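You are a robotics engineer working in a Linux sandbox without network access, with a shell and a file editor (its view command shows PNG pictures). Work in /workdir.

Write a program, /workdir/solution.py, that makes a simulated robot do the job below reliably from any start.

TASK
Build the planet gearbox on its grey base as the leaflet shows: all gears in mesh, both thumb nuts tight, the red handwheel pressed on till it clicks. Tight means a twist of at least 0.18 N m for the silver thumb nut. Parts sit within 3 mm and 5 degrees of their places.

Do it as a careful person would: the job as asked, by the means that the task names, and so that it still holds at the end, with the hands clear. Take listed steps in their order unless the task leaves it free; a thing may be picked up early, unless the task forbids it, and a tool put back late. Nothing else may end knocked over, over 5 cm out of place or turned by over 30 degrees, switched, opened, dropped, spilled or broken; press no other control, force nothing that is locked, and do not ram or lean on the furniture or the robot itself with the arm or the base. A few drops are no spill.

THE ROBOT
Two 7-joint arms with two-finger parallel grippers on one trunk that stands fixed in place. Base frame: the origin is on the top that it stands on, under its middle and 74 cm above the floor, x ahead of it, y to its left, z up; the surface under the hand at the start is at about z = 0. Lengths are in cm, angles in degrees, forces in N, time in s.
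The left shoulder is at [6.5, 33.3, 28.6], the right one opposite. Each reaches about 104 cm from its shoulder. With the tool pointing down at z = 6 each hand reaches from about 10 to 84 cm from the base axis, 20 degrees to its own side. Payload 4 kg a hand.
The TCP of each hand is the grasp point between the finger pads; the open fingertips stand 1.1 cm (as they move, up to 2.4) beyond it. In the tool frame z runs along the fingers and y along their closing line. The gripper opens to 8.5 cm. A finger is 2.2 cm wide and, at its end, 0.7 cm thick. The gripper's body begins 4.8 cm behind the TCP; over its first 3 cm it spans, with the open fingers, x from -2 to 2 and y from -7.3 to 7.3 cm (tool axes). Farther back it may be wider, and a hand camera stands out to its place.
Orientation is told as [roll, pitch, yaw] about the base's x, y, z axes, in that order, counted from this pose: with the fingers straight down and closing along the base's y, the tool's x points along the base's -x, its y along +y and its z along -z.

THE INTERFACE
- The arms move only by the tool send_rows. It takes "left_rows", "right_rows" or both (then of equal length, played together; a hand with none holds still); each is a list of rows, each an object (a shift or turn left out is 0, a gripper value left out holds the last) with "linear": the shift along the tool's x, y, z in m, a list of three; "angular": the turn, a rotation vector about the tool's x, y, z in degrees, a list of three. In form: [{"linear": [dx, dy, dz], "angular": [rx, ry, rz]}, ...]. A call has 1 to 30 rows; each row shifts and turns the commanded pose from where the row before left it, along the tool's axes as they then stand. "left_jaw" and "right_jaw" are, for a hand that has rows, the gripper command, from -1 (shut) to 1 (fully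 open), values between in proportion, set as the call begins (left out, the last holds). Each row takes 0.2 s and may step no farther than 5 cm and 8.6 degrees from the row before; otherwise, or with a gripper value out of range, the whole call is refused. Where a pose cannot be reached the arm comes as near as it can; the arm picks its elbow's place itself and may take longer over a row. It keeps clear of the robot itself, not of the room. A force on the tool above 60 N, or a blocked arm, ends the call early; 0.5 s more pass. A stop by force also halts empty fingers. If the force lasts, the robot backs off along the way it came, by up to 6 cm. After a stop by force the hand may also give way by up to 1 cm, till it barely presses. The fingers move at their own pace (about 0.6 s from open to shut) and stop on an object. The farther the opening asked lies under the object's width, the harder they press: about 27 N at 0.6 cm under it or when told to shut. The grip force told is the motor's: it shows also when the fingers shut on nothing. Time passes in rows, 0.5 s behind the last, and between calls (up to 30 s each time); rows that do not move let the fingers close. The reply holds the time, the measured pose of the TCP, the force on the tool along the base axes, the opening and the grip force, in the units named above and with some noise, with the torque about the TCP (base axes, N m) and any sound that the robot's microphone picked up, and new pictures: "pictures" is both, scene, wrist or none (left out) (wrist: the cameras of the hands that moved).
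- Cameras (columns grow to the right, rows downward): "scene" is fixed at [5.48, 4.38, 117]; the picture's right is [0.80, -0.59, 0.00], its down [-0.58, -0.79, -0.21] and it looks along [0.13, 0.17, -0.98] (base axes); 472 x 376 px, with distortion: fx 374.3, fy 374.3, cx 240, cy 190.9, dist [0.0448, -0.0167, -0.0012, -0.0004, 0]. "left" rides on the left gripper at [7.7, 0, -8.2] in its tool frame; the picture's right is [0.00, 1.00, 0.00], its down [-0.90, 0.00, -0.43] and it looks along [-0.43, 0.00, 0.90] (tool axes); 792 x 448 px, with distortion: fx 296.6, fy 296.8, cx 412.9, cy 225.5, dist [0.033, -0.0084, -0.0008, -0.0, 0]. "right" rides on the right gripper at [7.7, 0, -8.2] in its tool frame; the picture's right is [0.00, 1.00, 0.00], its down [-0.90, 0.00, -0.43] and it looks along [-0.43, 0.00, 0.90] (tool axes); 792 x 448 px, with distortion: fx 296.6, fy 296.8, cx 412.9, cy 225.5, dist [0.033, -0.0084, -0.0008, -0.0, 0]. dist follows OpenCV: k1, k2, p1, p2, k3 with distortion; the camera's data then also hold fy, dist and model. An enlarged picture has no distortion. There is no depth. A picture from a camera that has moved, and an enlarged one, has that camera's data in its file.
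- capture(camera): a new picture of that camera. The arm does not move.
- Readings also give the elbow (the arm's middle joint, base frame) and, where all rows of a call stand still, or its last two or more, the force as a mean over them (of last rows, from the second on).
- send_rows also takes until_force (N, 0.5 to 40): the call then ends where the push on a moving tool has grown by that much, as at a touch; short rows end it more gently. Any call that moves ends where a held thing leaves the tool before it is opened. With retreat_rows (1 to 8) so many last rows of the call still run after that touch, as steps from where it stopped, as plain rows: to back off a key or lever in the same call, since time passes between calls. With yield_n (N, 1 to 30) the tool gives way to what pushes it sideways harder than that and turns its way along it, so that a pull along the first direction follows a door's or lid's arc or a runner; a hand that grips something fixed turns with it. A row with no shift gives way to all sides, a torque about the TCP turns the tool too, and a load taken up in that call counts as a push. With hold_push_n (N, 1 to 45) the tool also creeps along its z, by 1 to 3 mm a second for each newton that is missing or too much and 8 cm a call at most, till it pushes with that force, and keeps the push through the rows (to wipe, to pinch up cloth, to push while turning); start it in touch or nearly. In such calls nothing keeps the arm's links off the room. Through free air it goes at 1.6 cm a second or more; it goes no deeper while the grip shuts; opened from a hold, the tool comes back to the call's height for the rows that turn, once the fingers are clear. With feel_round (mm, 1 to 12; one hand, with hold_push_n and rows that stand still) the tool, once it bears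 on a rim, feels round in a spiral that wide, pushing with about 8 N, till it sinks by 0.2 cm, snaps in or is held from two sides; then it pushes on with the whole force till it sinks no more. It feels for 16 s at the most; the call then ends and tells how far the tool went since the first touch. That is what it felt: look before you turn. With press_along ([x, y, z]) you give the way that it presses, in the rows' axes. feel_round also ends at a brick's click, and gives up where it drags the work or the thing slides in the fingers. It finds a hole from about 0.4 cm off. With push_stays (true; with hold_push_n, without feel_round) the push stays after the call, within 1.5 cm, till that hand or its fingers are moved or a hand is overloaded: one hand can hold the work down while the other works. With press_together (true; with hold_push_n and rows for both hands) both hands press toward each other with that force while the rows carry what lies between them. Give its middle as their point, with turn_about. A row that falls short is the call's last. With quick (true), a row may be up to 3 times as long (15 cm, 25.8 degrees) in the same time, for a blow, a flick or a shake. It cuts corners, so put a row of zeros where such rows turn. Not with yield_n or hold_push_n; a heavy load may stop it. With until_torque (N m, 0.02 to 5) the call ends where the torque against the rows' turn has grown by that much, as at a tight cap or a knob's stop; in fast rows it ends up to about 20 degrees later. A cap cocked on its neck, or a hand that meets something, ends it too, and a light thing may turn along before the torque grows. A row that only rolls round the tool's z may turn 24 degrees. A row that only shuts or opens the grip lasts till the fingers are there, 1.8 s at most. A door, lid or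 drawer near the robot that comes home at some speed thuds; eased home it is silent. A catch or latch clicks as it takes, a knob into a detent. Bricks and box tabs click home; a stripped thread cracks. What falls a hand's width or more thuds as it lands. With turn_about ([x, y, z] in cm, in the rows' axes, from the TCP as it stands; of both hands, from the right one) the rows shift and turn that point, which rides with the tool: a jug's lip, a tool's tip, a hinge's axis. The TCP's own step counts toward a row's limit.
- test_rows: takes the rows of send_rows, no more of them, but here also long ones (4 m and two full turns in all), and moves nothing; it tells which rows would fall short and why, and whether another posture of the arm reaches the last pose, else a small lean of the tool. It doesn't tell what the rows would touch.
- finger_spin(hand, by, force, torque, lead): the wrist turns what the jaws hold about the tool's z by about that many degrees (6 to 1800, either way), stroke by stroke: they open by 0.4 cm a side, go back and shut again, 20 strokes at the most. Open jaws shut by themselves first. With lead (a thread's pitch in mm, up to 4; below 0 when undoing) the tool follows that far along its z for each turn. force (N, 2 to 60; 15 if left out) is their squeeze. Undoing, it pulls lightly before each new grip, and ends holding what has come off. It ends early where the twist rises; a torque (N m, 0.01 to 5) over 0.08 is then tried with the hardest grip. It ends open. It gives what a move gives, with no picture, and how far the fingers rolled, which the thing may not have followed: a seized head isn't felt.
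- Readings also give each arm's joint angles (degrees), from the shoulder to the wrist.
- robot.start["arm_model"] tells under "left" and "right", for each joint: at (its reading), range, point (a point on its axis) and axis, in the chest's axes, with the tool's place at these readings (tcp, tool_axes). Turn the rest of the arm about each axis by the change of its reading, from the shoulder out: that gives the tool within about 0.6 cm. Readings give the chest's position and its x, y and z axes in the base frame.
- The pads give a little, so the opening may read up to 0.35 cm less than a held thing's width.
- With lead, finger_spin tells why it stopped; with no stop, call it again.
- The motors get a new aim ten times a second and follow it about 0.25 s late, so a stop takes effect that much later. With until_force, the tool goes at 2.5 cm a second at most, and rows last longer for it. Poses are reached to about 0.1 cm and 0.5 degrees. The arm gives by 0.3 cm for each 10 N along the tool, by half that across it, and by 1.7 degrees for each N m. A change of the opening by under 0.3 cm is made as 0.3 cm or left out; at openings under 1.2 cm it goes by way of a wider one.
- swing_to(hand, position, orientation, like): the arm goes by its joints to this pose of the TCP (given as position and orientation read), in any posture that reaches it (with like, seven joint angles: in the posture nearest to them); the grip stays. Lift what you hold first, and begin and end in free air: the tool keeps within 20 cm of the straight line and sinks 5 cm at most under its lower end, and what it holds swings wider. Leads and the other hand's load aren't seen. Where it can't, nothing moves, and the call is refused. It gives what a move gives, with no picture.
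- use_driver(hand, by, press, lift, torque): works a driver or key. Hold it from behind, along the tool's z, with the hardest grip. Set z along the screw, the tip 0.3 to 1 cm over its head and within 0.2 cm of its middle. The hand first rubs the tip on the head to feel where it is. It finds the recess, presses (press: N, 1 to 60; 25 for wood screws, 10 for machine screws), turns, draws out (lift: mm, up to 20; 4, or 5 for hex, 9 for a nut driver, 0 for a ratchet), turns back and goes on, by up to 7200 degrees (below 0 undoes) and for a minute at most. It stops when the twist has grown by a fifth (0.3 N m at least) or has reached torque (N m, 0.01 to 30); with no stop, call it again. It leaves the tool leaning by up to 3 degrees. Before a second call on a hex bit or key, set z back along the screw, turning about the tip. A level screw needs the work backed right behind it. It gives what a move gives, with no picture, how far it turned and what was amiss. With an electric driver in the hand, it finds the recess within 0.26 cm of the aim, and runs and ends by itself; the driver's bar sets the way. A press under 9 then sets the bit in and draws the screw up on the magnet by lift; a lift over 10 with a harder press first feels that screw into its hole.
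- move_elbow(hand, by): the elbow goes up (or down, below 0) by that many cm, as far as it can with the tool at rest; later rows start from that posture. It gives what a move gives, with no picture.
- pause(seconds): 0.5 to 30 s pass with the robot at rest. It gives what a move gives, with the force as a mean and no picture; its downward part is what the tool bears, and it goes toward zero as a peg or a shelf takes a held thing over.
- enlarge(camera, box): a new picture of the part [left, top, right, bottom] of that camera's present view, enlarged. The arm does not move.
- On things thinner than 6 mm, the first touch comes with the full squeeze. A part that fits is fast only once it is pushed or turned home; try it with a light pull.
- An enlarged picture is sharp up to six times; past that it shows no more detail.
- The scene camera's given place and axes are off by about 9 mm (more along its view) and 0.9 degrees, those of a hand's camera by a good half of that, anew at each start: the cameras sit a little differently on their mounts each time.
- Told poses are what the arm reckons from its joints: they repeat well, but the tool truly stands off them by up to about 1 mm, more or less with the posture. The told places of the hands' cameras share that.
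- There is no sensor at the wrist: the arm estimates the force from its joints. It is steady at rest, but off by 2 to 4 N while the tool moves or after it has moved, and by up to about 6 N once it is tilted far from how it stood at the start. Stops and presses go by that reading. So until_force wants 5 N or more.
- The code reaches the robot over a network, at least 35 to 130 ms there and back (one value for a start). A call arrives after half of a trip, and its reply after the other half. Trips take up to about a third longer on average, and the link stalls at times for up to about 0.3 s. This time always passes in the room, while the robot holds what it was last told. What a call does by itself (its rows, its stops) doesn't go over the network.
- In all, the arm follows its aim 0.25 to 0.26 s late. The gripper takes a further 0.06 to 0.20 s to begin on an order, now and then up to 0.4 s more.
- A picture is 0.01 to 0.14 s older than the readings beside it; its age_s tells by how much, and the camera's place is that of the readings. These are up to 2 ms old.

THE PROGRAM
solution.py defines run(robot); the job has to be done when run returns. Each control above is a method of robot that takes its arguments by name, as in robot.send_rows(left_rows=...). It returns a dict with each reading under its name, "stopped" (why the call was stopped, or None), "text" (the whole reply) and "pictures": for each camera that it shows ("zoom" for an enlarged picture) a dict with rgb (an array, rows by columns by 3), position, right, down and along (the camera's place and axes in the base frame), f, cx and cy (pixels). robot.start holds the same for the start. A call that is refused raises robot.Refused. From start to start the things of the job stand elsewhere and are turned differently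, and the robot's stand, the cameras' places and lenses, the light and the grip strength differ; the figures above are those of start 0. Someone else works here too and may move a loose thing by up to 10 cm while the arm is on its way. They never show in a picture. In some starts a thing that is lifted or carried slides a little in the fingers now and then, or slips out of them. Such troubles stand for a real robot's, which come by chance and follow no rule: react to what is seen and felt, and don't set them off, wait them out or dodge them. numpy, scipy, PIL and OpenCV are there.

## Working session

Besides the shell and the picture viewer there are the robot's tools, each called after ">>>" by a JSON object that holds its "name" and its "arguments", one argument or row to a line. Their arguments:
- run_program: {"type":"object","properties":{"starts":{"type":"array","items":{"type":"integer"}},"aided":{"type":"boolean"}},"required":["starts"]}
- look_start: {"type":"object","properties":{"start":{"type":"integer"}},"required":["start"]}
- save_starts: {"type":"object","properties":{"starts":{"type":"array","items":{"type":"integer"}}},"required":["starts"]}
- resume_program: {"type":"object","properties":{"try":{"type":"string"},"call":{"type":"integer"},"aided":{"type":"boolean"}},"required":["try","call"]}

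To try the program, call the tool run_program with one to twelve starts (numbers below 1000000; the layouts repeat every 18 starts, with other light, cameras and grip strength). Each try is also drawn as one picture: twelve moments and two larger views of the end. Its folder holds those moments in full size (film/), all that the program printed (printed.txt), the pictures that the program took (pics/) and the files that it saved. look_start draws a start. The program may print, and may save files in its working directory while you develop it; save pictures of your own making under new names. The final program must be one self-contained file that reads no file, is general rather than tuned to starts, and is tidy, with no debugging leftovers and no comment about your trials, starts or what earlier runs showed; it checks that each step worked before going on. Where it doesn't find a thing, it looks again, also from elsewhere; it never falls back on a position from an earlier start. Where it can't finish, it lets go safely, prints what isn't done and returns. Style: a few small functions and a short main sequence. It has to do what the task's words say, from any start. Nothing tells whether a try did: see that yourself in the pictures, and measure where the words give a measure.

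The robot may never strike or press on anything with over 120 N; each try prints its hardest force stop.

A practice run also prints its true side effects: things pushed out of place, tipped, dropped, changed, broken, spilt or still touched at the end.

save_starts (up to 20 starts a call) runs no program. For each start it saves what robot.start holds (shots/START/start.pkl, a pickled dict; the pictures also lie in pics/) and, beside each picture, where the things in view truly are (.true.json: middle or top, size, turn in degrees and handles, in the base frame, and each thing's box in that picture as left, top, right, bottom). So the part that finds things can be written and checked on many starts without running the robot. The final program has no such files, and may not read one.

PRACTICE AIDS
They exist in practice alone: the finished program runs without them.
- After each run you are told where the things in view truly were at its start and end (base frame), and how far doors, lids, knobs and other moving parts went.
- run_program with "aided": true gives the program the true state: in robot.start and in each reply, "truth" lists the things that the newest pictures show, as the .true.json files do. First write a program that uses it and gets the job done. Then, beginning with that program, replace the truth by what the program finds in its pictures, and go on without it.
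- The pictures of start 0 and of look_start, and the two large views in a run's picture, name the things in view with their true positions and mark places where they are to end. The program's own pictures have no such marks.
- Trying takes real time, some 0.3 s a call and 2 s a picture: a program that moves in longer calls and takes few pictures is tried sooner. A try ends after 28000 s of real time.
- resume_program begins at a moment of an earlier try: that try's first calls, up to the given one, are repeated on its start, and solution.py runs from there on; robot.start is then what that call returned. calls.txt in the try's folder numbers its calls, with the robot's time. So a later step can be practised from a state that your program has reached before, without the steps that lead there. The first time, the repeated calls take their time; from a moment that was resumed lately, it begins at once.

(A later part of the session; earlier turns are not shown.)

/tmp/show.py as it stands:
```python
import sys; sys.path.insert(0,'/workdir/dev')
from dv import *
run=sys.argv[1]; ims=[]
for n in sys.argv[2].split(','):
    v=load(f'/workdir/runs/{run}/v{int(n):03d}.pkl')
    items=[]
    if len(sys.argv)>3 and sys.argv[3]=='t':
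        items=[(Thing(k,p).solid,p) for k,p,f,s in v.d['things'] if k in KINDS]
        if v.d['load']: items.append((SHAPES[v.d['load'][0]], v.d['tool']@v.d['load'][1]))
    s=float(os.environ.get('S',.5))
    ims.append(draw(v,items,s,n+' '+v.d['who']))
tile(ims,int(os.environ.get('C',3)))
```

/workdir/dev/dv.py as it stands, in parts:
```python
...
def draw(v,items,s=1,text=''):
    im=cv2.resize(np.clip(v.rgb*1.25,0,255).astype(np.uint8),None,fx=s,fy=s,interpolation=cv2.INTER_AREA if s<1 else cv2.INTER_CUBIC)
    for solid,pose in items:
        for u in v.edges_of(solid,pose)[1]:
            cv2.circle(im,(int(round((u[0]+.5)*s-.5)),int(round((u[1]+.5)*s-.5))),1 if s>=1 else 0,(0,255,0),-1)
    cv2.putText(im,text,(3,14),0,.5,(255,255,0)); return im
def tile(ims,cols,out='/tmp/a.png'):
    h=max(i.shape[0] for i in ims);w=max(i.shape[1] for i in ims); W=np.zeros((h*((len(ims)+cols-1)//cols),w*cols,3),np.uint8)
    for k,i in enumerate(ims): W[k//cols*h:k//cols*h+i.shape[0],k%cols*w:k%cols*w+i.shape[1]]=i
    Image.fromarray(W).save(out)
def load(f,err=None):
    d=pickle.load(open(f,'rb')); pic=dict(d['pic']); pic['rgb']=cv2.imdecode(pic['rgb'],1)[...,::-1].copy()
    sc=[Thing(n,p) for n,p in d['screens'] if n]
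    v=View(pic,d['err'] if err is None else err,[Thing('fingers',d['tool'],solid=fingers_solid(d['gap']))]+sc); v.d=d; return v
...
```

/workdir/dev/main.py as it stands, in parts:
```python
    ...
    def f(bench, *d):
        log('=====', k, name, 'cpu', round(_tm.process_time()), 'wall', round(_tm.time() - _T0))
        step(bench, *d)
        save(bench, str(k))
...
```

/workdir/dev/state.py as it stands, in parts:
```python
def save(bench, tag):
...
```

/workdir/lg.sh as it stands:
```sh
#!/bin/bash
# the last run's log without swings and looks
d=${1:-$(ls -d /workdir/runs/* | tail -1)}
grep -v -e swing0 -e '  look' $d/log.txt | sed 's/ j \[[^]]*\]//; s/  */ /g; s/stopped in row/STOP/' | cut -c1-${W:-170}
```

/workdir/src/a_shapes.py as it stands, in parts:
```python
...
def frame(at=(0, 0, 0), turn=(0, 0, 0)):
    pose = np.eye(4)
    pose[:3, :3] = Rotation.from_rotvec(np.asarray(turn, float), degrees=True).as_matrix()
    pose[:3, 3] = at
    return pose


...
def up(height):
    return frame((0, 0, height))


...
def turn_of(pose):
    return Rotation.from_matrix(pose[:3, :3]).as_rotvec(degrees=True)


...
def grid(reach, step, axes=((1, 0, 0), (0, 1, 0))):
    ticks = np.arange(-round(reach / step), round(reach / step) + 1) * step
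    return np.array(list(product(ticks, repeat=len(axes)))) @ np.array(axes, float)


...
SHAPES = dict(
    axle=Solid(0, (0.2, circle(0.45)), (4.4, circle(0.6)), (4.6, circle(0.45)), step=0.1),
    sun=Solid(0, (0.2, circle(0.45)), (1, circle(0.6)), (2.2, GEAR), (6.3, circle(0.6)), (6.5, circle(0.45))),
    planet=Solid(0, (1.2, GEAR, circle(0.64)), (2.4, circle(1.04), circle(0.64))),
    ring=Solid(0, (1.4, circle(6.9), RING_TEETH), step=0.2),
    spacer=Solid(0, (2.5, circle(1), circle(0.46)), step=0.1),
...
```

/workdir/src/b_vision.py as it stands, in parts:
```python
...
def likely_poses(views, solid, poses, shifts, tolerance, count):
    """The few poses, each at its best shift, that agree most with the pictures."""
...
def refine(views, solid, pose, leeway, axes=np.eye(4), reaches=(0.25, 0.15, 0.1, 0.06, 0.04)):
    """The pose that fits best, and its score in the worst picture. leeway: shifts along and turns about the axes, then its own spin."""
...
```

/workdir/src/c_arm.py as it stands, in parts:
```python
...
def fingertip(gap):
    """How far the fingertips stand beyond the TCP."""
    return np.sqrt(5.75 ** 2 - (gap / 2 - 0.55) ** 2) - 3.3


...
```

```bash
cd /workdir && ./lg.sh runs/021_start1 | grep -v -e '^ #' -e stances | sed -n '/===== 7/,$p' | head -30; ./lg.sh runs/021_start1 | sed -n '/===== 7/,$p' | grep '^ #' | head -24 | cut -c1-150;  echo; ./lg.sh runs/021_start3 | grep -v -e '^ #' -e stances -e SEEN -e SAVE -e ' off' | cut -c1-120
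```

```text
===== 7 ring gear cpu 101 wall 299
SEAT sun [-0.02 0.07 0.02] [ 0.17 -0.15 -0.13] 0.86
SEAT planet [ 0.01 0.1 -0.04] [ 0.29 -0.27 15.06] 0.85
SEAT planet [-0.03 0.05 0.01] [ 0.29 -0.06 15.31] 0.76
SEAT planet [0.03 0.06 0.03] [ 0.65 -0.53 16.04] 0.97
MEASURE ring [37.67 37. 0.72] 0.1 0.9 moved [ 0.01 0.05 -0.06] 1
PLAN ring left [ 10.34 36.44 119.81 0.11 23.77 72.75] 0 3.3 52 True
LOAD ring [-0.02 6.02 2.67] change [-0.08 -0.03 -0.08] [ 1.94 -0.49 -0.08] 0.48
SLID? change [-0.11 -0.05 -0.06] [ 0.91 -1.6 0.48] 0.48
TROUBLE the ring sits too badly in the fingers
ASIDE ring [38.16 40.59 -0.05] inf [ 16.26 38.16 115.94 -4.38 27.25 88.5 ]
TROUBLE there is no place to put the ring down
ASIDE ring [38.16 40.59 -0.05] inf [ 16.26 38.16 115.94 -4.38 27.25 88.5 ]
TROUBLE there is no place to put the ring down
ASIDE ring [38.16 40.59 -0.05] inf [ 16.26 38.16 115.94 -4.38 27.25 88.5 ]
TROUBLE there is no place to put the ring down
ASIDE ring [38.16 40.59 -0.05] inf [ 16.26 38.16 115.94 -4.38 27.25 88.5 ]
TROUBLE there is no place to put the ring down
ASIDE ring [38.16 40.59 -0.05] inf [ 16.26 38.16 115.94 -4.38 27.25 88.5 ]
TROUBLE there is no place to put the ring down
ASIDE ring [38.16 40.59 -0.05] inf [ 16.26 38.16 115.94 -4.38 27.25 88.5 ]
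TROUBLE there is no place to put the ring down
ASIDE ring [38.16 40.59 -0.05] inf [ 16.26 38.16 115.94 -4.38 27.25 88.5 ]
TROUBLE there is no place to put the ring down
ASIDE ring [38.16 40.59 -0.05] inf [ 16.26 38.16 115.94 -4.38 27.25 88.5 ]
TROUBLE there is no place to put the ring down
ASIDE ring [38.16 40.59 -0.05] inf [ 16.26 38.16 115.94 -4.38 27.25 88.5 ]
TROUBLE there is no place to put the ring down
ASIDE ring [38.16 40.59 -0.05] inf [ 16.26 38.16 115.94 -4.38 27.25 88.5 ]
ASIDE ring [38.16 40.59 -0.05] inf [ 16.26 38.16 115.94 -4.38 27.25 88.5 ]
 #440 722.5 l send_4 {'left_jaw': -0.22} [32.32, 9.04, 10.26] [-0.1, -12.3, 69.0] F [-2.06, -0.03, -1.76] g 3.28 0.1 
 #441 724.0 l send_4 [32.26, 8.95, 12.04] [-0.1, -12.3, 69.0] F [-0.62, -1.56, 0.97] g 3.28 0.0 
 #447 734.6 l send_4 [43.08, 39.68, 5.63] [-0.3, 0.2, 116.9] F [0.54, -0.77, 0.28] g 3.28 0.0 
 #450 739.5 l send_4 {'left_jaw': -0.22} [43.08, 39.68, 5.63] [-0.3, 0.2, 116.9] F [0.74, -0.7, 0.67] g 3.28 0.1 
 #451 741.0 l send_4 [43.05, 39.66, 7.96] [-0.4, 0.3, 116.9] F [-0.94, -0.35, 2.05] g 3.28 0.0 
 #453 743.2 l send_4 [43.03, 39.76, 5.57] [0.3, -0.1, 117.4] F [-0.56, -2.01, 1.97] g 3.28 0.0 
 #454 745.1 l send_7 {'until_force': 10} [43.01, 39.69, 3.23] [-0.2, 0.0, 117.7] F [0.27, -0.28, 1.4] g 3.28 0.0 
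 #455 746.5 l send_4 {'until_force': 10} [43.0, 39.89, 2.74] [0.3, 0.2, 117.8] F [0.85, -0.37, 1.15] g 3.28 0.1 
 #456 748.0 l send_4 {'left_jaw': -1.0} [43.01, 39.89, 2.74] [0.3, 0.2, 117.4] F [1.42, -0.19, 1.37] g 1.68 33.2 
 #457 749.6 l send_5 [43.02, 39.87, 4.8] [0.2, 0.2, 117.4] F [0.92, -1.08, 2.24] g 1.68 33.1 
 #460 753.9 l send_7 {'until_force': 20} [43.06, 39.88, 8.78] [0.2, 0.2, 117.4] F [1.01, 0.59, -0.67] g 1.68 32.7 
 #461 756.6 l send_8 {'until_force': 20} [43.04, 39.9, 12.75] [0.2, 0.2, 117.4] F [0.7, -0.48, 0.92] g 1.68 33.2 
 #462 759.2 l send_8 {'until_force': 20} [43.06, 39.91, 16.86] [0.2, 0.2, 117.4] F [0.18, -1.18, 1.67] g 1.68 32.9 
 #463 761.8 l send_8 {'until_force': 20} [43.05, 39.9, 20.85] [0.2, 0.2, 117.4] F [0.29, -1.18, 0.67] g 1.68 33.3 
 #464 764.4 l send_8 {'until_force': 20} [43.08, 39.92, 24.89] [0.2, 0.2, 117.4] F [-0.23, -0.64, 1.16] g 1.68 33.1 
 #465 767.1 l send_8 {'until_force': 20} [43.09, 39.93, 28.88] [0.2, 0.2, 117.4] F [-2.4, 0.19, -0.21] g 1.68 33.0 
 #466 769.7 l send_7 {'until_force': 20} [43.05, 39.95, 32.88] [0.2, 0.2, 117.4] F [-0.29, -1.24, -0.85] g 1.68 33.4 
 #467 772.3 l send_8 {'until_force': 20} [43.07, 39.98, 36.85] [0.2, 0.2, 117.4] F [-1.44, -1.12, 1.87] g 1.68 33.1 
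 #468 774.9 l send_8 {'until_force': 20} [43.04, 39.98, 40.91] [0.2, 0.2, 117.4] F [-2.22, -0.05, 0.03] g 1.68 32.3 
 #469 777.5 l send_8 {'until_force': 20} [43.07, 39.96, 44.91] [0.2, 0.2, 117.4] F [-0.04, -0.36, -0.31] g 1.68 32.9 
 #470 780.2 l send_8 {'until_force': 20} [43.12, 40.03, 48.93] [0.2, 0.2, 117.4] F [-0.85, 0.0, 1.71] g 1.68 32.8 

LEAFLET [61.93 13.01 -0.02] -0.8607003066729266 0.7656138859740312
CAL [34.37 12.56 1.59] [-0.07 -0.01 0.03] [-0.09 -0.62 0.67] [-0.67 0.04 -0.18]
CAL [34.38 12.55 1.57] [-0.04 -0.01 0.03] [ 0.2 -0.15 -0.61] [ 0.43 -0.26 0.14]
COUNT {} odd []
===== 0 axle cpu 95 wall 187
MEASURE axle [26.05 12.42 2.29] 0.0 0.96 moved [ 0.01 0.03 -0.02] 1
PLAN axle right [66.18 43.32 95.31 0.01 41.37 -1.22] 0 2.8 33 True
LOAD axle [-0.04 0.02 4.75] change [ 0. -0. 0.07] [0. 0. 0.] 0.91
LOAD axle [-0.04 -0.03 4.69] change [ 0. -0.04 -0.06] [ 0. -0. -0.] 0.85
 height [-0. -0.03 -0.01] [0.2 0.18 0.27]
SEAT axle [ 0.01 -0.02 -0.01] [-0.19 0.09 0. ] 0.99
===== 1 axle cpu 97 wall 201
MEASURE axle [44.09 -2.28 2.27] 0.0 0.94 moved [ 0. 0.02 -0.03] 1
PLAN axle right [38.89 42.7 96.83 -0.01 40.47 5.62] 0 2.8 26 True
LOAD axle [-0.03 -0.05 4.72] change [ 0. -0.07 0.05] [-0. -0. 0.] 0.87
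LOAD axle [-0.03 -0. 4.67] change [-0. 0.04 -0.05] [-0. -0. 0.] 0.91
 height [-0. 0.01 -0.03] [-0.19 -0.03 -0.03]
SEAT axle [ 0.02 -0.02 -0.02] [-0.18 0.04 0. ] 0.99
===== 2 axle cpu 100 wall 216
MEASURE axle [48.34 0.03 2.29] 0.0 0.88 moved [0.04 0.03 0.01] 1
PLAN axle right [ 37.96 47.15 86.24 -0.01 46.61 -112.97] 0 2.8 27 True
LOAD axle [0.03 0.14 4.65] change [ 0. 0.14 -0. ] [-0. 0. -0.] 0.76
SLID? change [ 0.09 0.13 -0.15] [ 0. -0.5 0. ] 0.77
LOAD axle [ 0.03 -0.02 4.8 ] change [ 0. -0.16 0.15] [ 0. 0. -0.] 0.93
 height [-0.05 -0.07 0.87] [-0.24 0.05 -0.03]
 height [-0.06 -0.07 -0.14] [ 0.28 -0.24 0.07]
SEAT axle [ 0.01 -0.02 -0.02] [-0.22 0.08 0. ] 0.99
===== 3 sun gear cpu 102 wall 232
MEASURE sun [ 51.21 -14. 3.27] 0.0 0.93 moved [0.06 0.04 0. ] 1
PLAN sun right [22.8 41.32 96.12 -0.03 42.58 27.97] 0 2.8 30 True
LOAD sun [ 0.01 -0.12 6.07] change [-0. -0.11 0.01] [-0. 0. -0.75] 0.85
LOAD sun [ 0.01 -0.06 6.17] change [0. 0.07 0.11] [-0. -0. 0.56] 0.89
 height [-0. -0.02 -0.06] [ 0.2 -0.08 -0.34]
SEAT sun [ 0.05 -0.01 0.05] [-0.14 0.12 0.04] 0.93
===== 4 planet gear cpu 105 wall 248
SEAT sun [ 0.05 -0.02 0.05] [-0.16 0.11 0.05] 0.92
MEASURE planet [30.41 35.78 2.6 ] 131.9 0.18 moved [-0.57 0.29 1.42] 1
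TROUBLE a planet is not where it was
MEASURE planet [26. 30.07 1.2 ] 0.0 0.96 moved [0.1 0.04 0.06] 1
PLAN planet right [72.4 63.03 51.24 0. 65.72 -6.96] 0 3.7 38 True
LOAD planet [-0.05 0.03 3.77] change [-0. 0.03 0.03] [-0. 0. -0.01] 0.9
LOAD planet [-0.05 -0.1 3.64] change [-0. -0.13 -0.14] [ 0. -0. -5.95] 0.6
SLID? change [-0.14 -0.15 0.02] [-0.05 0.1 12.9 ] 0.85
 height [-0.03 0.08 -0.03] [ 0.09 -0.09 -0.2 ]
SEAT planet [-0. 0.04 -0.03] [ 0.15 0.15 14.72] 0.96
===== 5 planet gear cpu 119 wall 293
SEAT sun [-0. -0.02 0.02] [-0.07 0.06 0.17] 0.9
SEAT planet [-0. 0.03 -0.03] [ 0.12 0.17 14.7 ] 0.96
MEASURE planet [44.97 43.76 1.19] 0.0 0.96 moved [-0.01 0.04 -0.01] 1
PLAN planet left [ 15.42 36.84 114.27 0.02 28.89 5.8 ] 0 3.7 31 True
LOAD planet [-0.1 -0.08 3.87] change [-0. -0.04 0.03] [-0. -0. 0.26] 0.89
LOAD planet [-0.1 0.02 3.84] change [-0. 0.1 -0.03] [ 0. -0. -0.21] 0.9
 height [ 0.01 -0.02 0.02] [-0.1 -0.09 0.25]
SEAT planet [ 0.06 -0.06 -0.03] [-0.38 -0.53 15.13] 0.96
===== 6 planet gear cpu 122 wall 316
SEAT sun [ 0.05 -0.06 -0.02] [-0.07 -0.08 0.04] 0.92
SEAT planet [ 0.08 -0.02 -0.05] [-0.16 -0.02 14.52] 0.49
SEAT planet [-0.01 -0.01 -0.07] [-0.3 0.59 14.63] 0.96
SEAT planet [-0.02 -0.05 -0.04] [ 0.16 0.77 15.02] 0.97
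MEASURE planet [35.51 59.17 1.2 ] 0.0 0.96 moved [0.02 0.03 0.01] 1
PLAN planet left [ 41.58 36.13 116.14 -0.03 27.74 -1.66] 0 3.7 33 True
LOAD planet [0.06 0.03 3.74] change [-0. 0.03 -0.06] [0. 0. 1.24] 0.92
TROUBLE the left hand was stopped on its way
MEASURE planet [43.82 38.2 1.2 ] 0.0 0.95 moved [ 0.01 0.03 -0.04] 1
PLAN planet left [ 7.82 35.25 118.53 0.02 26.22 4.96] 0 3.7 36 True
LOAD planet [-0.08 -0.09 3.79] change [-0. -0.12 -0.02] [-0. -0. -0.8] 0.88
LOAD planet [-0.08 0.04 3.68] change [-0. 0.13 -0.12] [ 0. -0. 0.91] 0.64
SLID? change [-0.02 0.15 -0.03] [0.02 2.59 1.06] 0.62
 height [-0.07 0.01 1.27] [-0.05 0.15 -0.31]
 height [-0.06 -0.02 1.24] [-0.05 0.15 -0.31]
 height [-0.06 -0.03 1.24] [-0.05 0.15 -0.31]
 height [-0.16 -0.04 0.11] [ 0.94 -0.18 -2.7 ]
SEAT planet [ 0.01 0.06 -0.05] [ 0.1 -0.74 24.37] 0.95
===== 7 ring gear cpu 132 wall 362
SEAT sun [-0.02 0.02 0.02] [-0.07 -0.13 20.82] 0.85
SEAT planet [ 0.02 -0.01 -0.01] [ 0.28 -0.32 19.47] 0.75
SEAT planet [ 0.06 0.05 -0.03] [ 0.09 -0.38 20.78] 0.66
SEAT planet [ 0.01 0.06 -0.06] [ 0.14 -0.71 24.43] 0.95
MEASURE ring [15.12 54.94 0.7 ] 0.0 0.88 moved [-0.03 0.02 -0.03] 1
PLAN ring left [ 62.34 34.47 129.22 -12.15 27.52 -16.63] 12 3.3 65 True
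TROUBLE the left hand has no free way
MEASURE ring [15.12 54.96 0.7 ] 0.1 0.89 moved [0. 0.02 0. ] 1
PLAN ring left [ 59.81 34.27 129.95 26.65 24. 35.98] 12 3.3 65 True
TROUBLE the left hand has no free way
MEASURE ring [15.14 54.96 0.7 ] 0.1 0.91 moved [ 0.02 -0. -0. ] 1
PLAN ring left [ 62.08 34.46 129.24 -11.87 27.55 -16.25] 12 3.3 66 True
TROUBLE the left hand has no free way
MEASURE ring [15.14 54.97 0.71] 0.0 0.89 moved [0. 0.02 0.02] 1
PLAN ring left [ 60.7 34.34 129.63 -10.35 27.48 -13.87] 12 3.3 63 True
LOAD ring [ 0.2 -5.96 2.9 ] change [0.12 0.1 0.05] [ 0.94 -0.26 0.08] 0.63
SLID? change [0.2 0.03 0.03] [-0.09 -0.16 2.18] 0.86
LOAD ring [ 0.32 -6.06 2.91] change [ 0.06 -0.04 0.03] [ 0.27 -0.26 -0.46] 0.85
 height [ 0.09 -0.03 0. ] [-0.1 0.27 0.07]
SEAT ring [ 0.05 0.02 -0.03] [0.19 0.21 6.71] 0.93
===== 8 spacer cpu 149 wall 412
MEASURE spacer [19.04 -3.21 1.19] 0.0 0.98 moved [-0.01 0.04 -0.03] 1
PLAN spacer left [-70.19 36.17 118.1 -0.01 25.74 3.89] 0 3.6 27 True
LOAD spacer [-0.01 -0.05 3.32] change [-0. -0.11 0.03] [ 0. -0. 0.] 0.97
LOAD spacer [-0.01 -0.01 3.26] change [-0. 0.05 -0.06] [-0. -0. -0.] 0.95
 height [-0. -0.05 -0.04] [-0.3 0.24 0.17]
SEAT spacer [ 0.01 -0.08 0.11] [ 0.78 -0.16 -0. ] 0.97
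===== 9 spacer cpu 152 wall 429
MEASURE spacer [20.09 25.52 1.22] 0.0 0.98 moved [0.02 0.09 0.01] 1
PLAN spacer right [76.46 55.32 70.18 0. 54.5 2.74] 0 3.6 27 True
LOAD spacer [-0.04 0.04 3.42] change [-0. 0.06 0.07] [-0. -0. 0.] 0.96
LOAD spacer [-0.04 0.08 3.44] change [-0. 0.04 0.03] [-0. 0. 0.] 0.95
 height [-0.02 0.01 -0.11] [ 0.07 0.1 -0.13]
SEAT spacer [-0.03 0.04 0.02] [-0.66 0.01 0. ] 0.97
===== 10 bridge plate cpu 154 wall 450
MEASURE plate [ 52.97 -24.7 0.43] 0.0 0.95 moved [ 0.02 0.02 -0.03] 1
PLAN plate right [ 9.95 44.28 102.07 -0.04 33.66 85.62] 0 8.5 30 True
LOAD plate [ 0.06 -0.98 1.6 ] change [ 0.01 -0.12 -0.04] [ 0.1 -0. 0.21] 0.95
LOAD plate [ 0.25 -0.87 1.6 ] change [0.19 0.1 0. ] [-0.16 -0.07 -0.03] 0.93
 height [0.03 0.01 0.05] [0.01 0.03 0.11]
SEAT plate [0.04 0.04 0.04] [-0.02 0.05 0.15] 0.94
===== 11 collar bush cpu 158 wall 472
MEASURE bush [16.62 -9.27 0.76] 0.0 0.97 moved [-0.02 0.05 -0.15] 1
PLAN bush left [-75.89 39.76 108.23 0. 32.01 -0.16] 0 4.2 76 True
LOAD bush [ 0.01 -0.03 3.35] change [-0. -0.03 -0.02] [ 0. -0. 0.] 0.97
TROUBLE the bush sits too badly in the fingers
ASIDE bush [18.38 -3.45 0. ] 12.1 [-71.2 36.04 118.07 -0.23 25.89 4.81]
LOAD bush [ 0.01 -0.06 3.32] change [-0. -0.02 -0.04] [-0. -0. 0.] 0.96
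MEASURE bush [18.44 -3.45 0.77] 0.0 0.97 moved [ 0.06 0. -0.08] 1
PLAN bush left [-71.15 36.11 118.03 -0.01 25.86 5.09] 0 4.2 76 True
LOAD bush [-0.07 -0.04 3.44] change [ 0. -0.07 0.05] [ 0. -0. 0.] 0.97
LOAD bush [-0.07 -0.07 3.51] change [ 0. -0.03 0.07] [0. 0. 0.] 0.97
 height [ 0.04 -0.08 0.76] [-0.03 0.23 -0.03]
 height [-0.01 -0.06 -0.05] [-0.05 0.33 -0.03]
SEAT bush [ 0.05 -0.05 0.06] [0.06 0.12 0. ] 0.98
===== 12 thumb nut cpu 171 wall 517
MEASURE nut [ 24.4 -21.54 0.83] 0.0 0.95 moved [-0.02 0. -0.04] 1
PLAN nut left [-71.36 52.64 77.3 -0. 50.06 1.94] 0 4.4 24 True
LOAD nut [-0.03 -0.08 2.94] change [-0. -0.08 -0.04] [-0. 0. -0.] 0.87
LOAD nut [-0.03 -0.08 3.03] change [-0. 0. 0.09] [-0. -0. -0.] 0.92
 height [ 0.01 -0.02 -0.03] [ 0.09 -0.13 -0.33]
SEAT nut [ 0.01 0.01 -0. ] [ 0.01 -0.19 -0. ] 0.97
===== 13 tightening it cpu 174 wall 533
SEAT nut [ 0.01 -0.05 -0. ] [-0.2 -0.01 0. ] 0.98
===== 14 thumb nut cpu 175 wall 601
MEASURE nut [ 22.44 -26.91 0.83] 0.0 0.94 moved [ 0. -0.01 -0.05] 1
PLAN nut left [-74.65 57.95 64.74 -0. 57.31 -6.35] 0 4.4 25 True
LOAD nut [-0.01 -0.11 2.93] change [-0. -0.09 -0.12] [-0. -0. 0.] 0.84
LOAD nut [-0.01 -0.08 3.07] change [-0. 0.03 0.13] [ 0. -0. -0.] 0.91
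 height [0. 0.01 0.02] [-0. -0.18 -0.03]
SEAT nut [-0.04 0.01 -0.07] [ 0.12 -0.18 -0. ] 0.97
===== 15 tightening it cpu 182 wall 623
SEAT nut [ 0.01 0. -0.01] [0.07 0.02 0. ] 0.98
===== 16 handwheel cpu 183 wall 691
MEASURE wheel [ 16.06 -20.32 1.21] 0.0 0.95 moved [0.02 0.02 0. ] 1
PLAN wheel left [-79.32 48.93 85.3 0. 45.76 -20.58] 0 5.9 24 True
LOAD wheel [ 0.02 -0.05 3.23] change [-0. -0.08 -0.07] [ 0. -0. -0.] 0.94
LOAD wheel [ 0.02 -0.05 3.26] change [-0. 0. 0.03] [ 0. -0. -0.] 0.94
 height [-0. -0.04 0.17] [-0.22 0.03 0.07]
 height [-0.01 -0.07 0.1 ] [-0.3 -0.02 0.07]
SEAT wheel [0.01 0.01 0. ] [ 0.12 -0.08 -0. ] 0.96
```

```bash
cd /workdir && grep -h -B1 -e '^LOAD ring' runs/021_start1/log.txt runs/021_start3/log.txt | grep look; grep -B1 -e '^LOAD planet' runs/021_start3/log.txt | grep look;  grep -B1 -e '^SEAT planet' runs/021_start3/log.txt | grep look | tail -4; grep -B3 -e 'stopped on its way' runs/021_start3/log.txt | cut -c1-250; ./lg.sh runs/021_start3 | sed -n '/===== 13/,/===== 14/p' | cut -c1-100,130-330 | head -5;  sed -n '/===== 13/,/===== 14/p' runs/021_start3/log.txt | grep -e finge -e move_ | cut -c1-420
```

```text
  look v101 left check_load [37.67 37.02  2.77] 15.870832707519764
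  look v114 left check_load [15.19 54.9   2.66] 15.870832707519764
  look v115 left check_load [34.31 12.66  5.51] 15.870832707519764
  look v078 right check_load [25.98 30.04  3.22] 6.750789408087881
  look v079 right check_load [37.94 12.57  8.4 ] 6.750789408087881
  look v085 left check_load [44.95 43.82  3.15] 6.750789408087881
  look v086 left check_load [32.6 15.7  8.4] 6.750789408087881
  look v094 left check_load [35.53 59.21  3.22] 6.750789408087881
  look v099 left check_load [43.79 38.23  3.14] 6.750789408087881
  look v100 left check_load [32.55  9.46  8.36] 6.750789408087881
  look v101 left seen_at [32.57  9.44  2.79] 7.750789408087881
  look v103 left seen_at [37.97 12.56  2.79] 7.750789408087881
  look v104 left seen_at [32.57 15.68  2.78] 7.750789408087881
  look v105 left seen_at [32.57  9.44  2.79] 7.750789408087881
    #447 783.2 l send_8  [35.53, 59.17, 14.03] [-0.1, -0.2, -136.5] F [-0.44, -0.38, -1.14] g 2.08 42.7 j [-42, 24, 0, 110, 0, 46, -2]  
    #448 785.8 l swing0  [41.89, 46.7, 14.07] [-0.1, -0.2, -135.3] F [0.2, 0.2, -0.9] g 2.08 42.7 j [-22, 23, -1, 112, 0, 45, -24]  
    #449 787.5 l swing0  [43.53, 36.57, 14.03] [-0.1, 0.2, -134.3] F [0.9, -0.2, -0.6] g 0.0 35.0 j [-5, 22, 1, 114, 0, 44, -40] stopped (left hand): the held thing left the tool; the commanded pose is now the measured one {'heard': 'thud'}
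TROUBLE the left hand was stopped on its way
===== 13 tightening it cpu 174 wall 533
 #798 1353.4 l send_4 {'left_jaw': -0.07} [34.37, 3.62, 13.51] [0.1, -0.2, 137.3] F [-0.06, -0.26, -
 #800 1358.3 l send_6 {'until_force': 10} [34.34, 3.79, 10.22] [0.2, 0.3, 89.7] F [-0.41, -0.52, -0.
 #801 1360.0 l send_6 {'until_force': 10} [34.37, 3.8, 8.63] [-0.2, -0.1, 90.2] F [-0.67, -0.12, -0.
 #802 1361.2 l send_3 {'until_force': 10} [34.39, 3.81, 8.21] [0.2, 0.2, 90.2] F [-0.07, 0.1, -0.05]
    #803 1423.3 l finge0 {'by': 1800, 'lead': 1.25, 'torque': 0.35} [34.31, 3.73, 7.88] [0.5, 0.6, -80.5] F [-0.02, -0.32, 0.17] g 3.92 0.0 j [8, 50, -62, 110, 55, 57, 163]  {'fingers rolled': 890.0, 'strokes': 6}
    #808 1435.9 l move_0 {'by': 20} [34.32, 3.78, 13.06] [0.2, 0.0, 90.0] F [-0.6, -1.2, -1.2] g 3.92 0.2 j [38, 27, -11, 109, 7, 45, 38]  {'left hand out of reach, approached as far as the arm can': 'row 1'}
    #814 1505.6 l finge0 {'by': 1800, 'lead': 1.25, 'torque': 0.35} [34.33, 3.65, 7.89] [0.5, 0.1, -79.8] F [-0.05, -0.36, -1.0] g 4.05 0.0 j [8, 50, -62, 111, 55, 56, 163]  {'fingers rolled': 890.0, 'strokes': 6}
    #819 1518.0 l move_0 {'by': 20} [34.42, 3.66, 13.37] [0.3, 0.0, 90.0] F [0.6, -0.3, -0.1] g 4.05 0.0 j [38, 27, -11, 108, 6, 46, 38]  {'left hand out of reach, approached as far as the arm can': 'row 1'}
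    #825 1566.9 l finge0 {'by': 1800, 'lead': 1.25, 'torque': 0.35} [34.32, 3.69, 8.03] [-0.3, 0.6, 97.6] F [-0.84, -0.49, -0.09] g 3.88 0.0 j [39, 32, -10, 112, 9, 36, 28] the twist at the wrist rose to the torque asked for {'fingers rolled': 395.0, 'strokes': 5}
    #829 1572.5 l move_0 {'by': 20} [34.33, 3.74, 13.2] [0.0, 0.2, 90.4] F [0.8, -0.8, -0.6] g 3.88 0.0 j [36, 27, -14, 109, 8, 45, 36]  {'left hand out of reach, approached as far as the arm can': 'row 1'}
```

```bash
cd /workdir && S=.5 python3 /tmp/show.py 021_start3 114,115,78,79,99,100,103,104,105 t && cp /tmp/a.png /tmp/b.png && S=1 C=1 python3 /tmp/show.py 021_start1 101 t && python3 - <<'E'
from PIL import Image
a=Image.open('/tmp/a.png');b=Image.open('/tmp/b.png');W=Image.new('RGB',(1188,b.size[1]+448));W.paste(b,(0,0));W.paste(a,(0,b.size[1]));W.save('/tmp/a.png')
E
```

```text
(no output)
```

View /tmp/a.png

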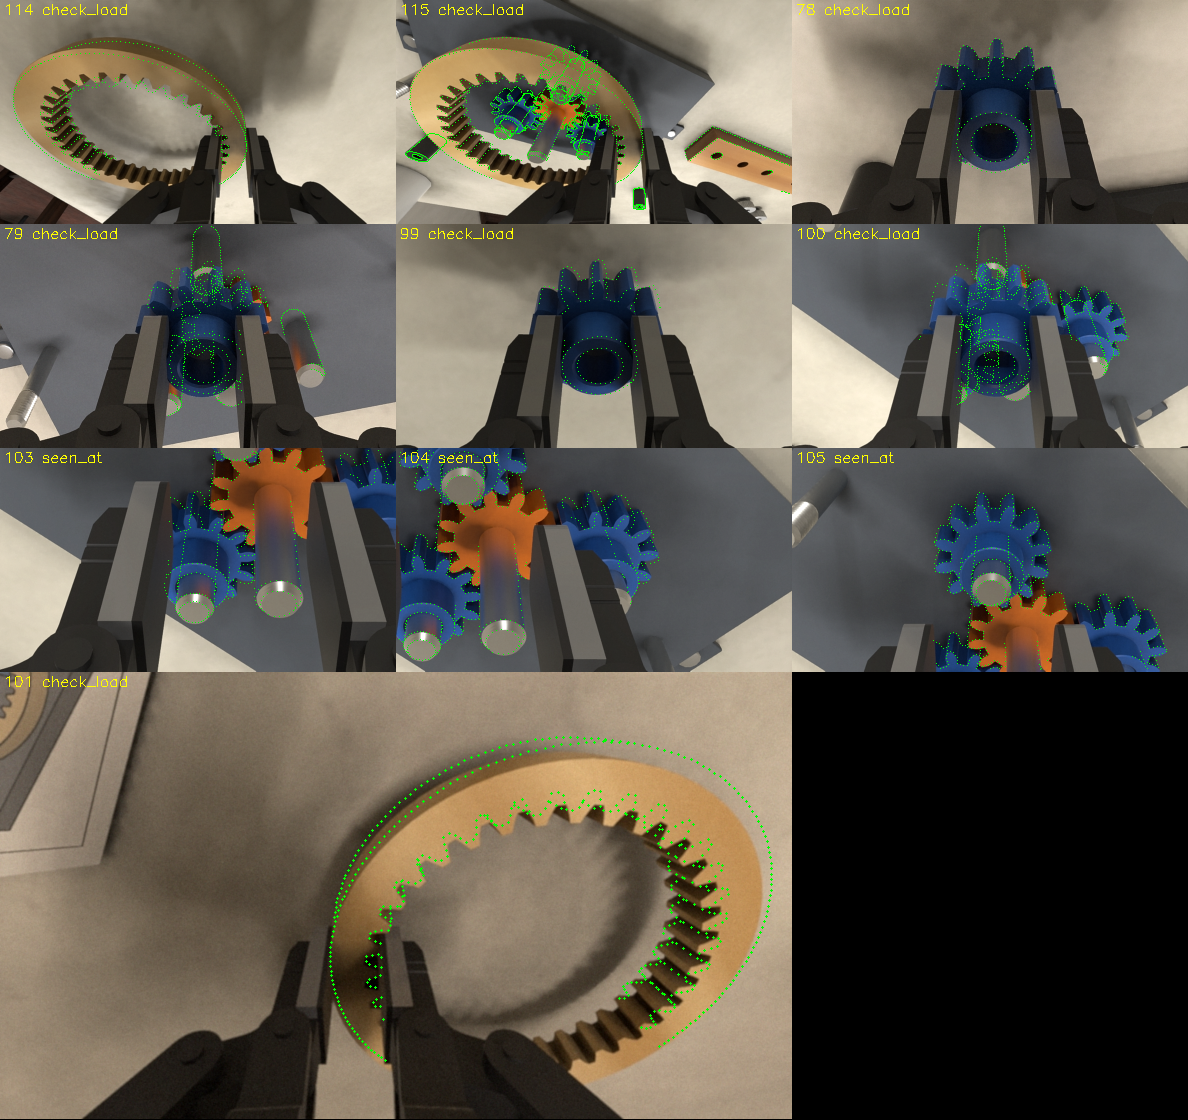

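```bash
cd /workdir && cat > /tmp/t8.py <<'E'
import sys; sys.path.insert(0,'/workdir/dev')
from dv import *
ims=[]
for r,n in (('021_start3',78),('021_start3',79),('021_start3',99),('021_start3',100),('021_start3',114),('021_start1',101)):
    v=load(f'/workdir/runs/{r}/v{n:03d}.pkl'); kind,lp=v.d['load']; S=SHAPES[kind]; tool=v.d['tool']; held=tool@lp
    pivot=tool@up(fingertip(v.d['gap'])-.6); t=time.time()
    gs=[pivot@frame(turn=(0,a,c))@inv(pivot)@held for a in range(-16,17,4) for c in range(-15,16,3)]
    gs=likely_poses([v],S,gs,grid(.6,.05,tool[:3,[1,2]].T),.08,6)
    fits=sorted((refine([v],S,g,(.2,.2,.3,2,3,2,3),tool) for g in gs),key=lambda f:-f[1])
    for p,s in fits[:2]: print(r,n,kind,(inv(tool)@p-lp)[:3,3],turn_of(inv(tool)@p@inv(lp)),round(s,2),round(time.time()-t,1))
    ims.append(draw(v,[(S,fits[0][0])],.75,str(n)))
tile(ims,2)
E
python3 /tmp/t8.py
```

```text
021_start3 78 planet [-0.07  0.03  0.12] [-0.6  -0.65 -0.11] 0.93 0.8
021_start3 78 planet [-0.08  0.03  0.12] [-0.61 -0.68 -0.12] 0.93 0.8
021_start3 79 planet [-0.14 -0.15  0.03] [-0.14  0.17 12.91] 0.85 0.8
021_start3 79 planet [-0.14 -0.15  0.03] [-0.1   0.19 12.95] 0.84 0.8
021_start3 99 planet [-0.12 -0.11  0.11] [ 0.45 -0.09  0.11] 0.89 0.8
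021_start3 99 planet [-0.12 -0.11  0.11] [ 0.49 -0.08  0.15] 0.88 0.8
021_start3 100 planet [-0.16  0.13  0.06] [ 0.24  1.38 17.23] 0.84 0.8
021_start3 100 planet [-0.16  0.13  0.06] [ 0.22  1.43 17.22] 0.84 0.8
021_start3 114 ring [0.2  0.04 0.03] [-0.08 -0.14  2.21] 0.86 0.9
021_start3 114 ring [0.2  0.04 0.03] [-0.08 -0.13  2.21] 0.86 0.9
021_start1 101 ring [-0.39 -0.08  0.02] [-0.18  0.04  3.  ] 0.84 0.8
021_start1 101 ring [-0.39 -0.08  0.02] [-0.18  0.03  3.  ] 0.84 0.8
```

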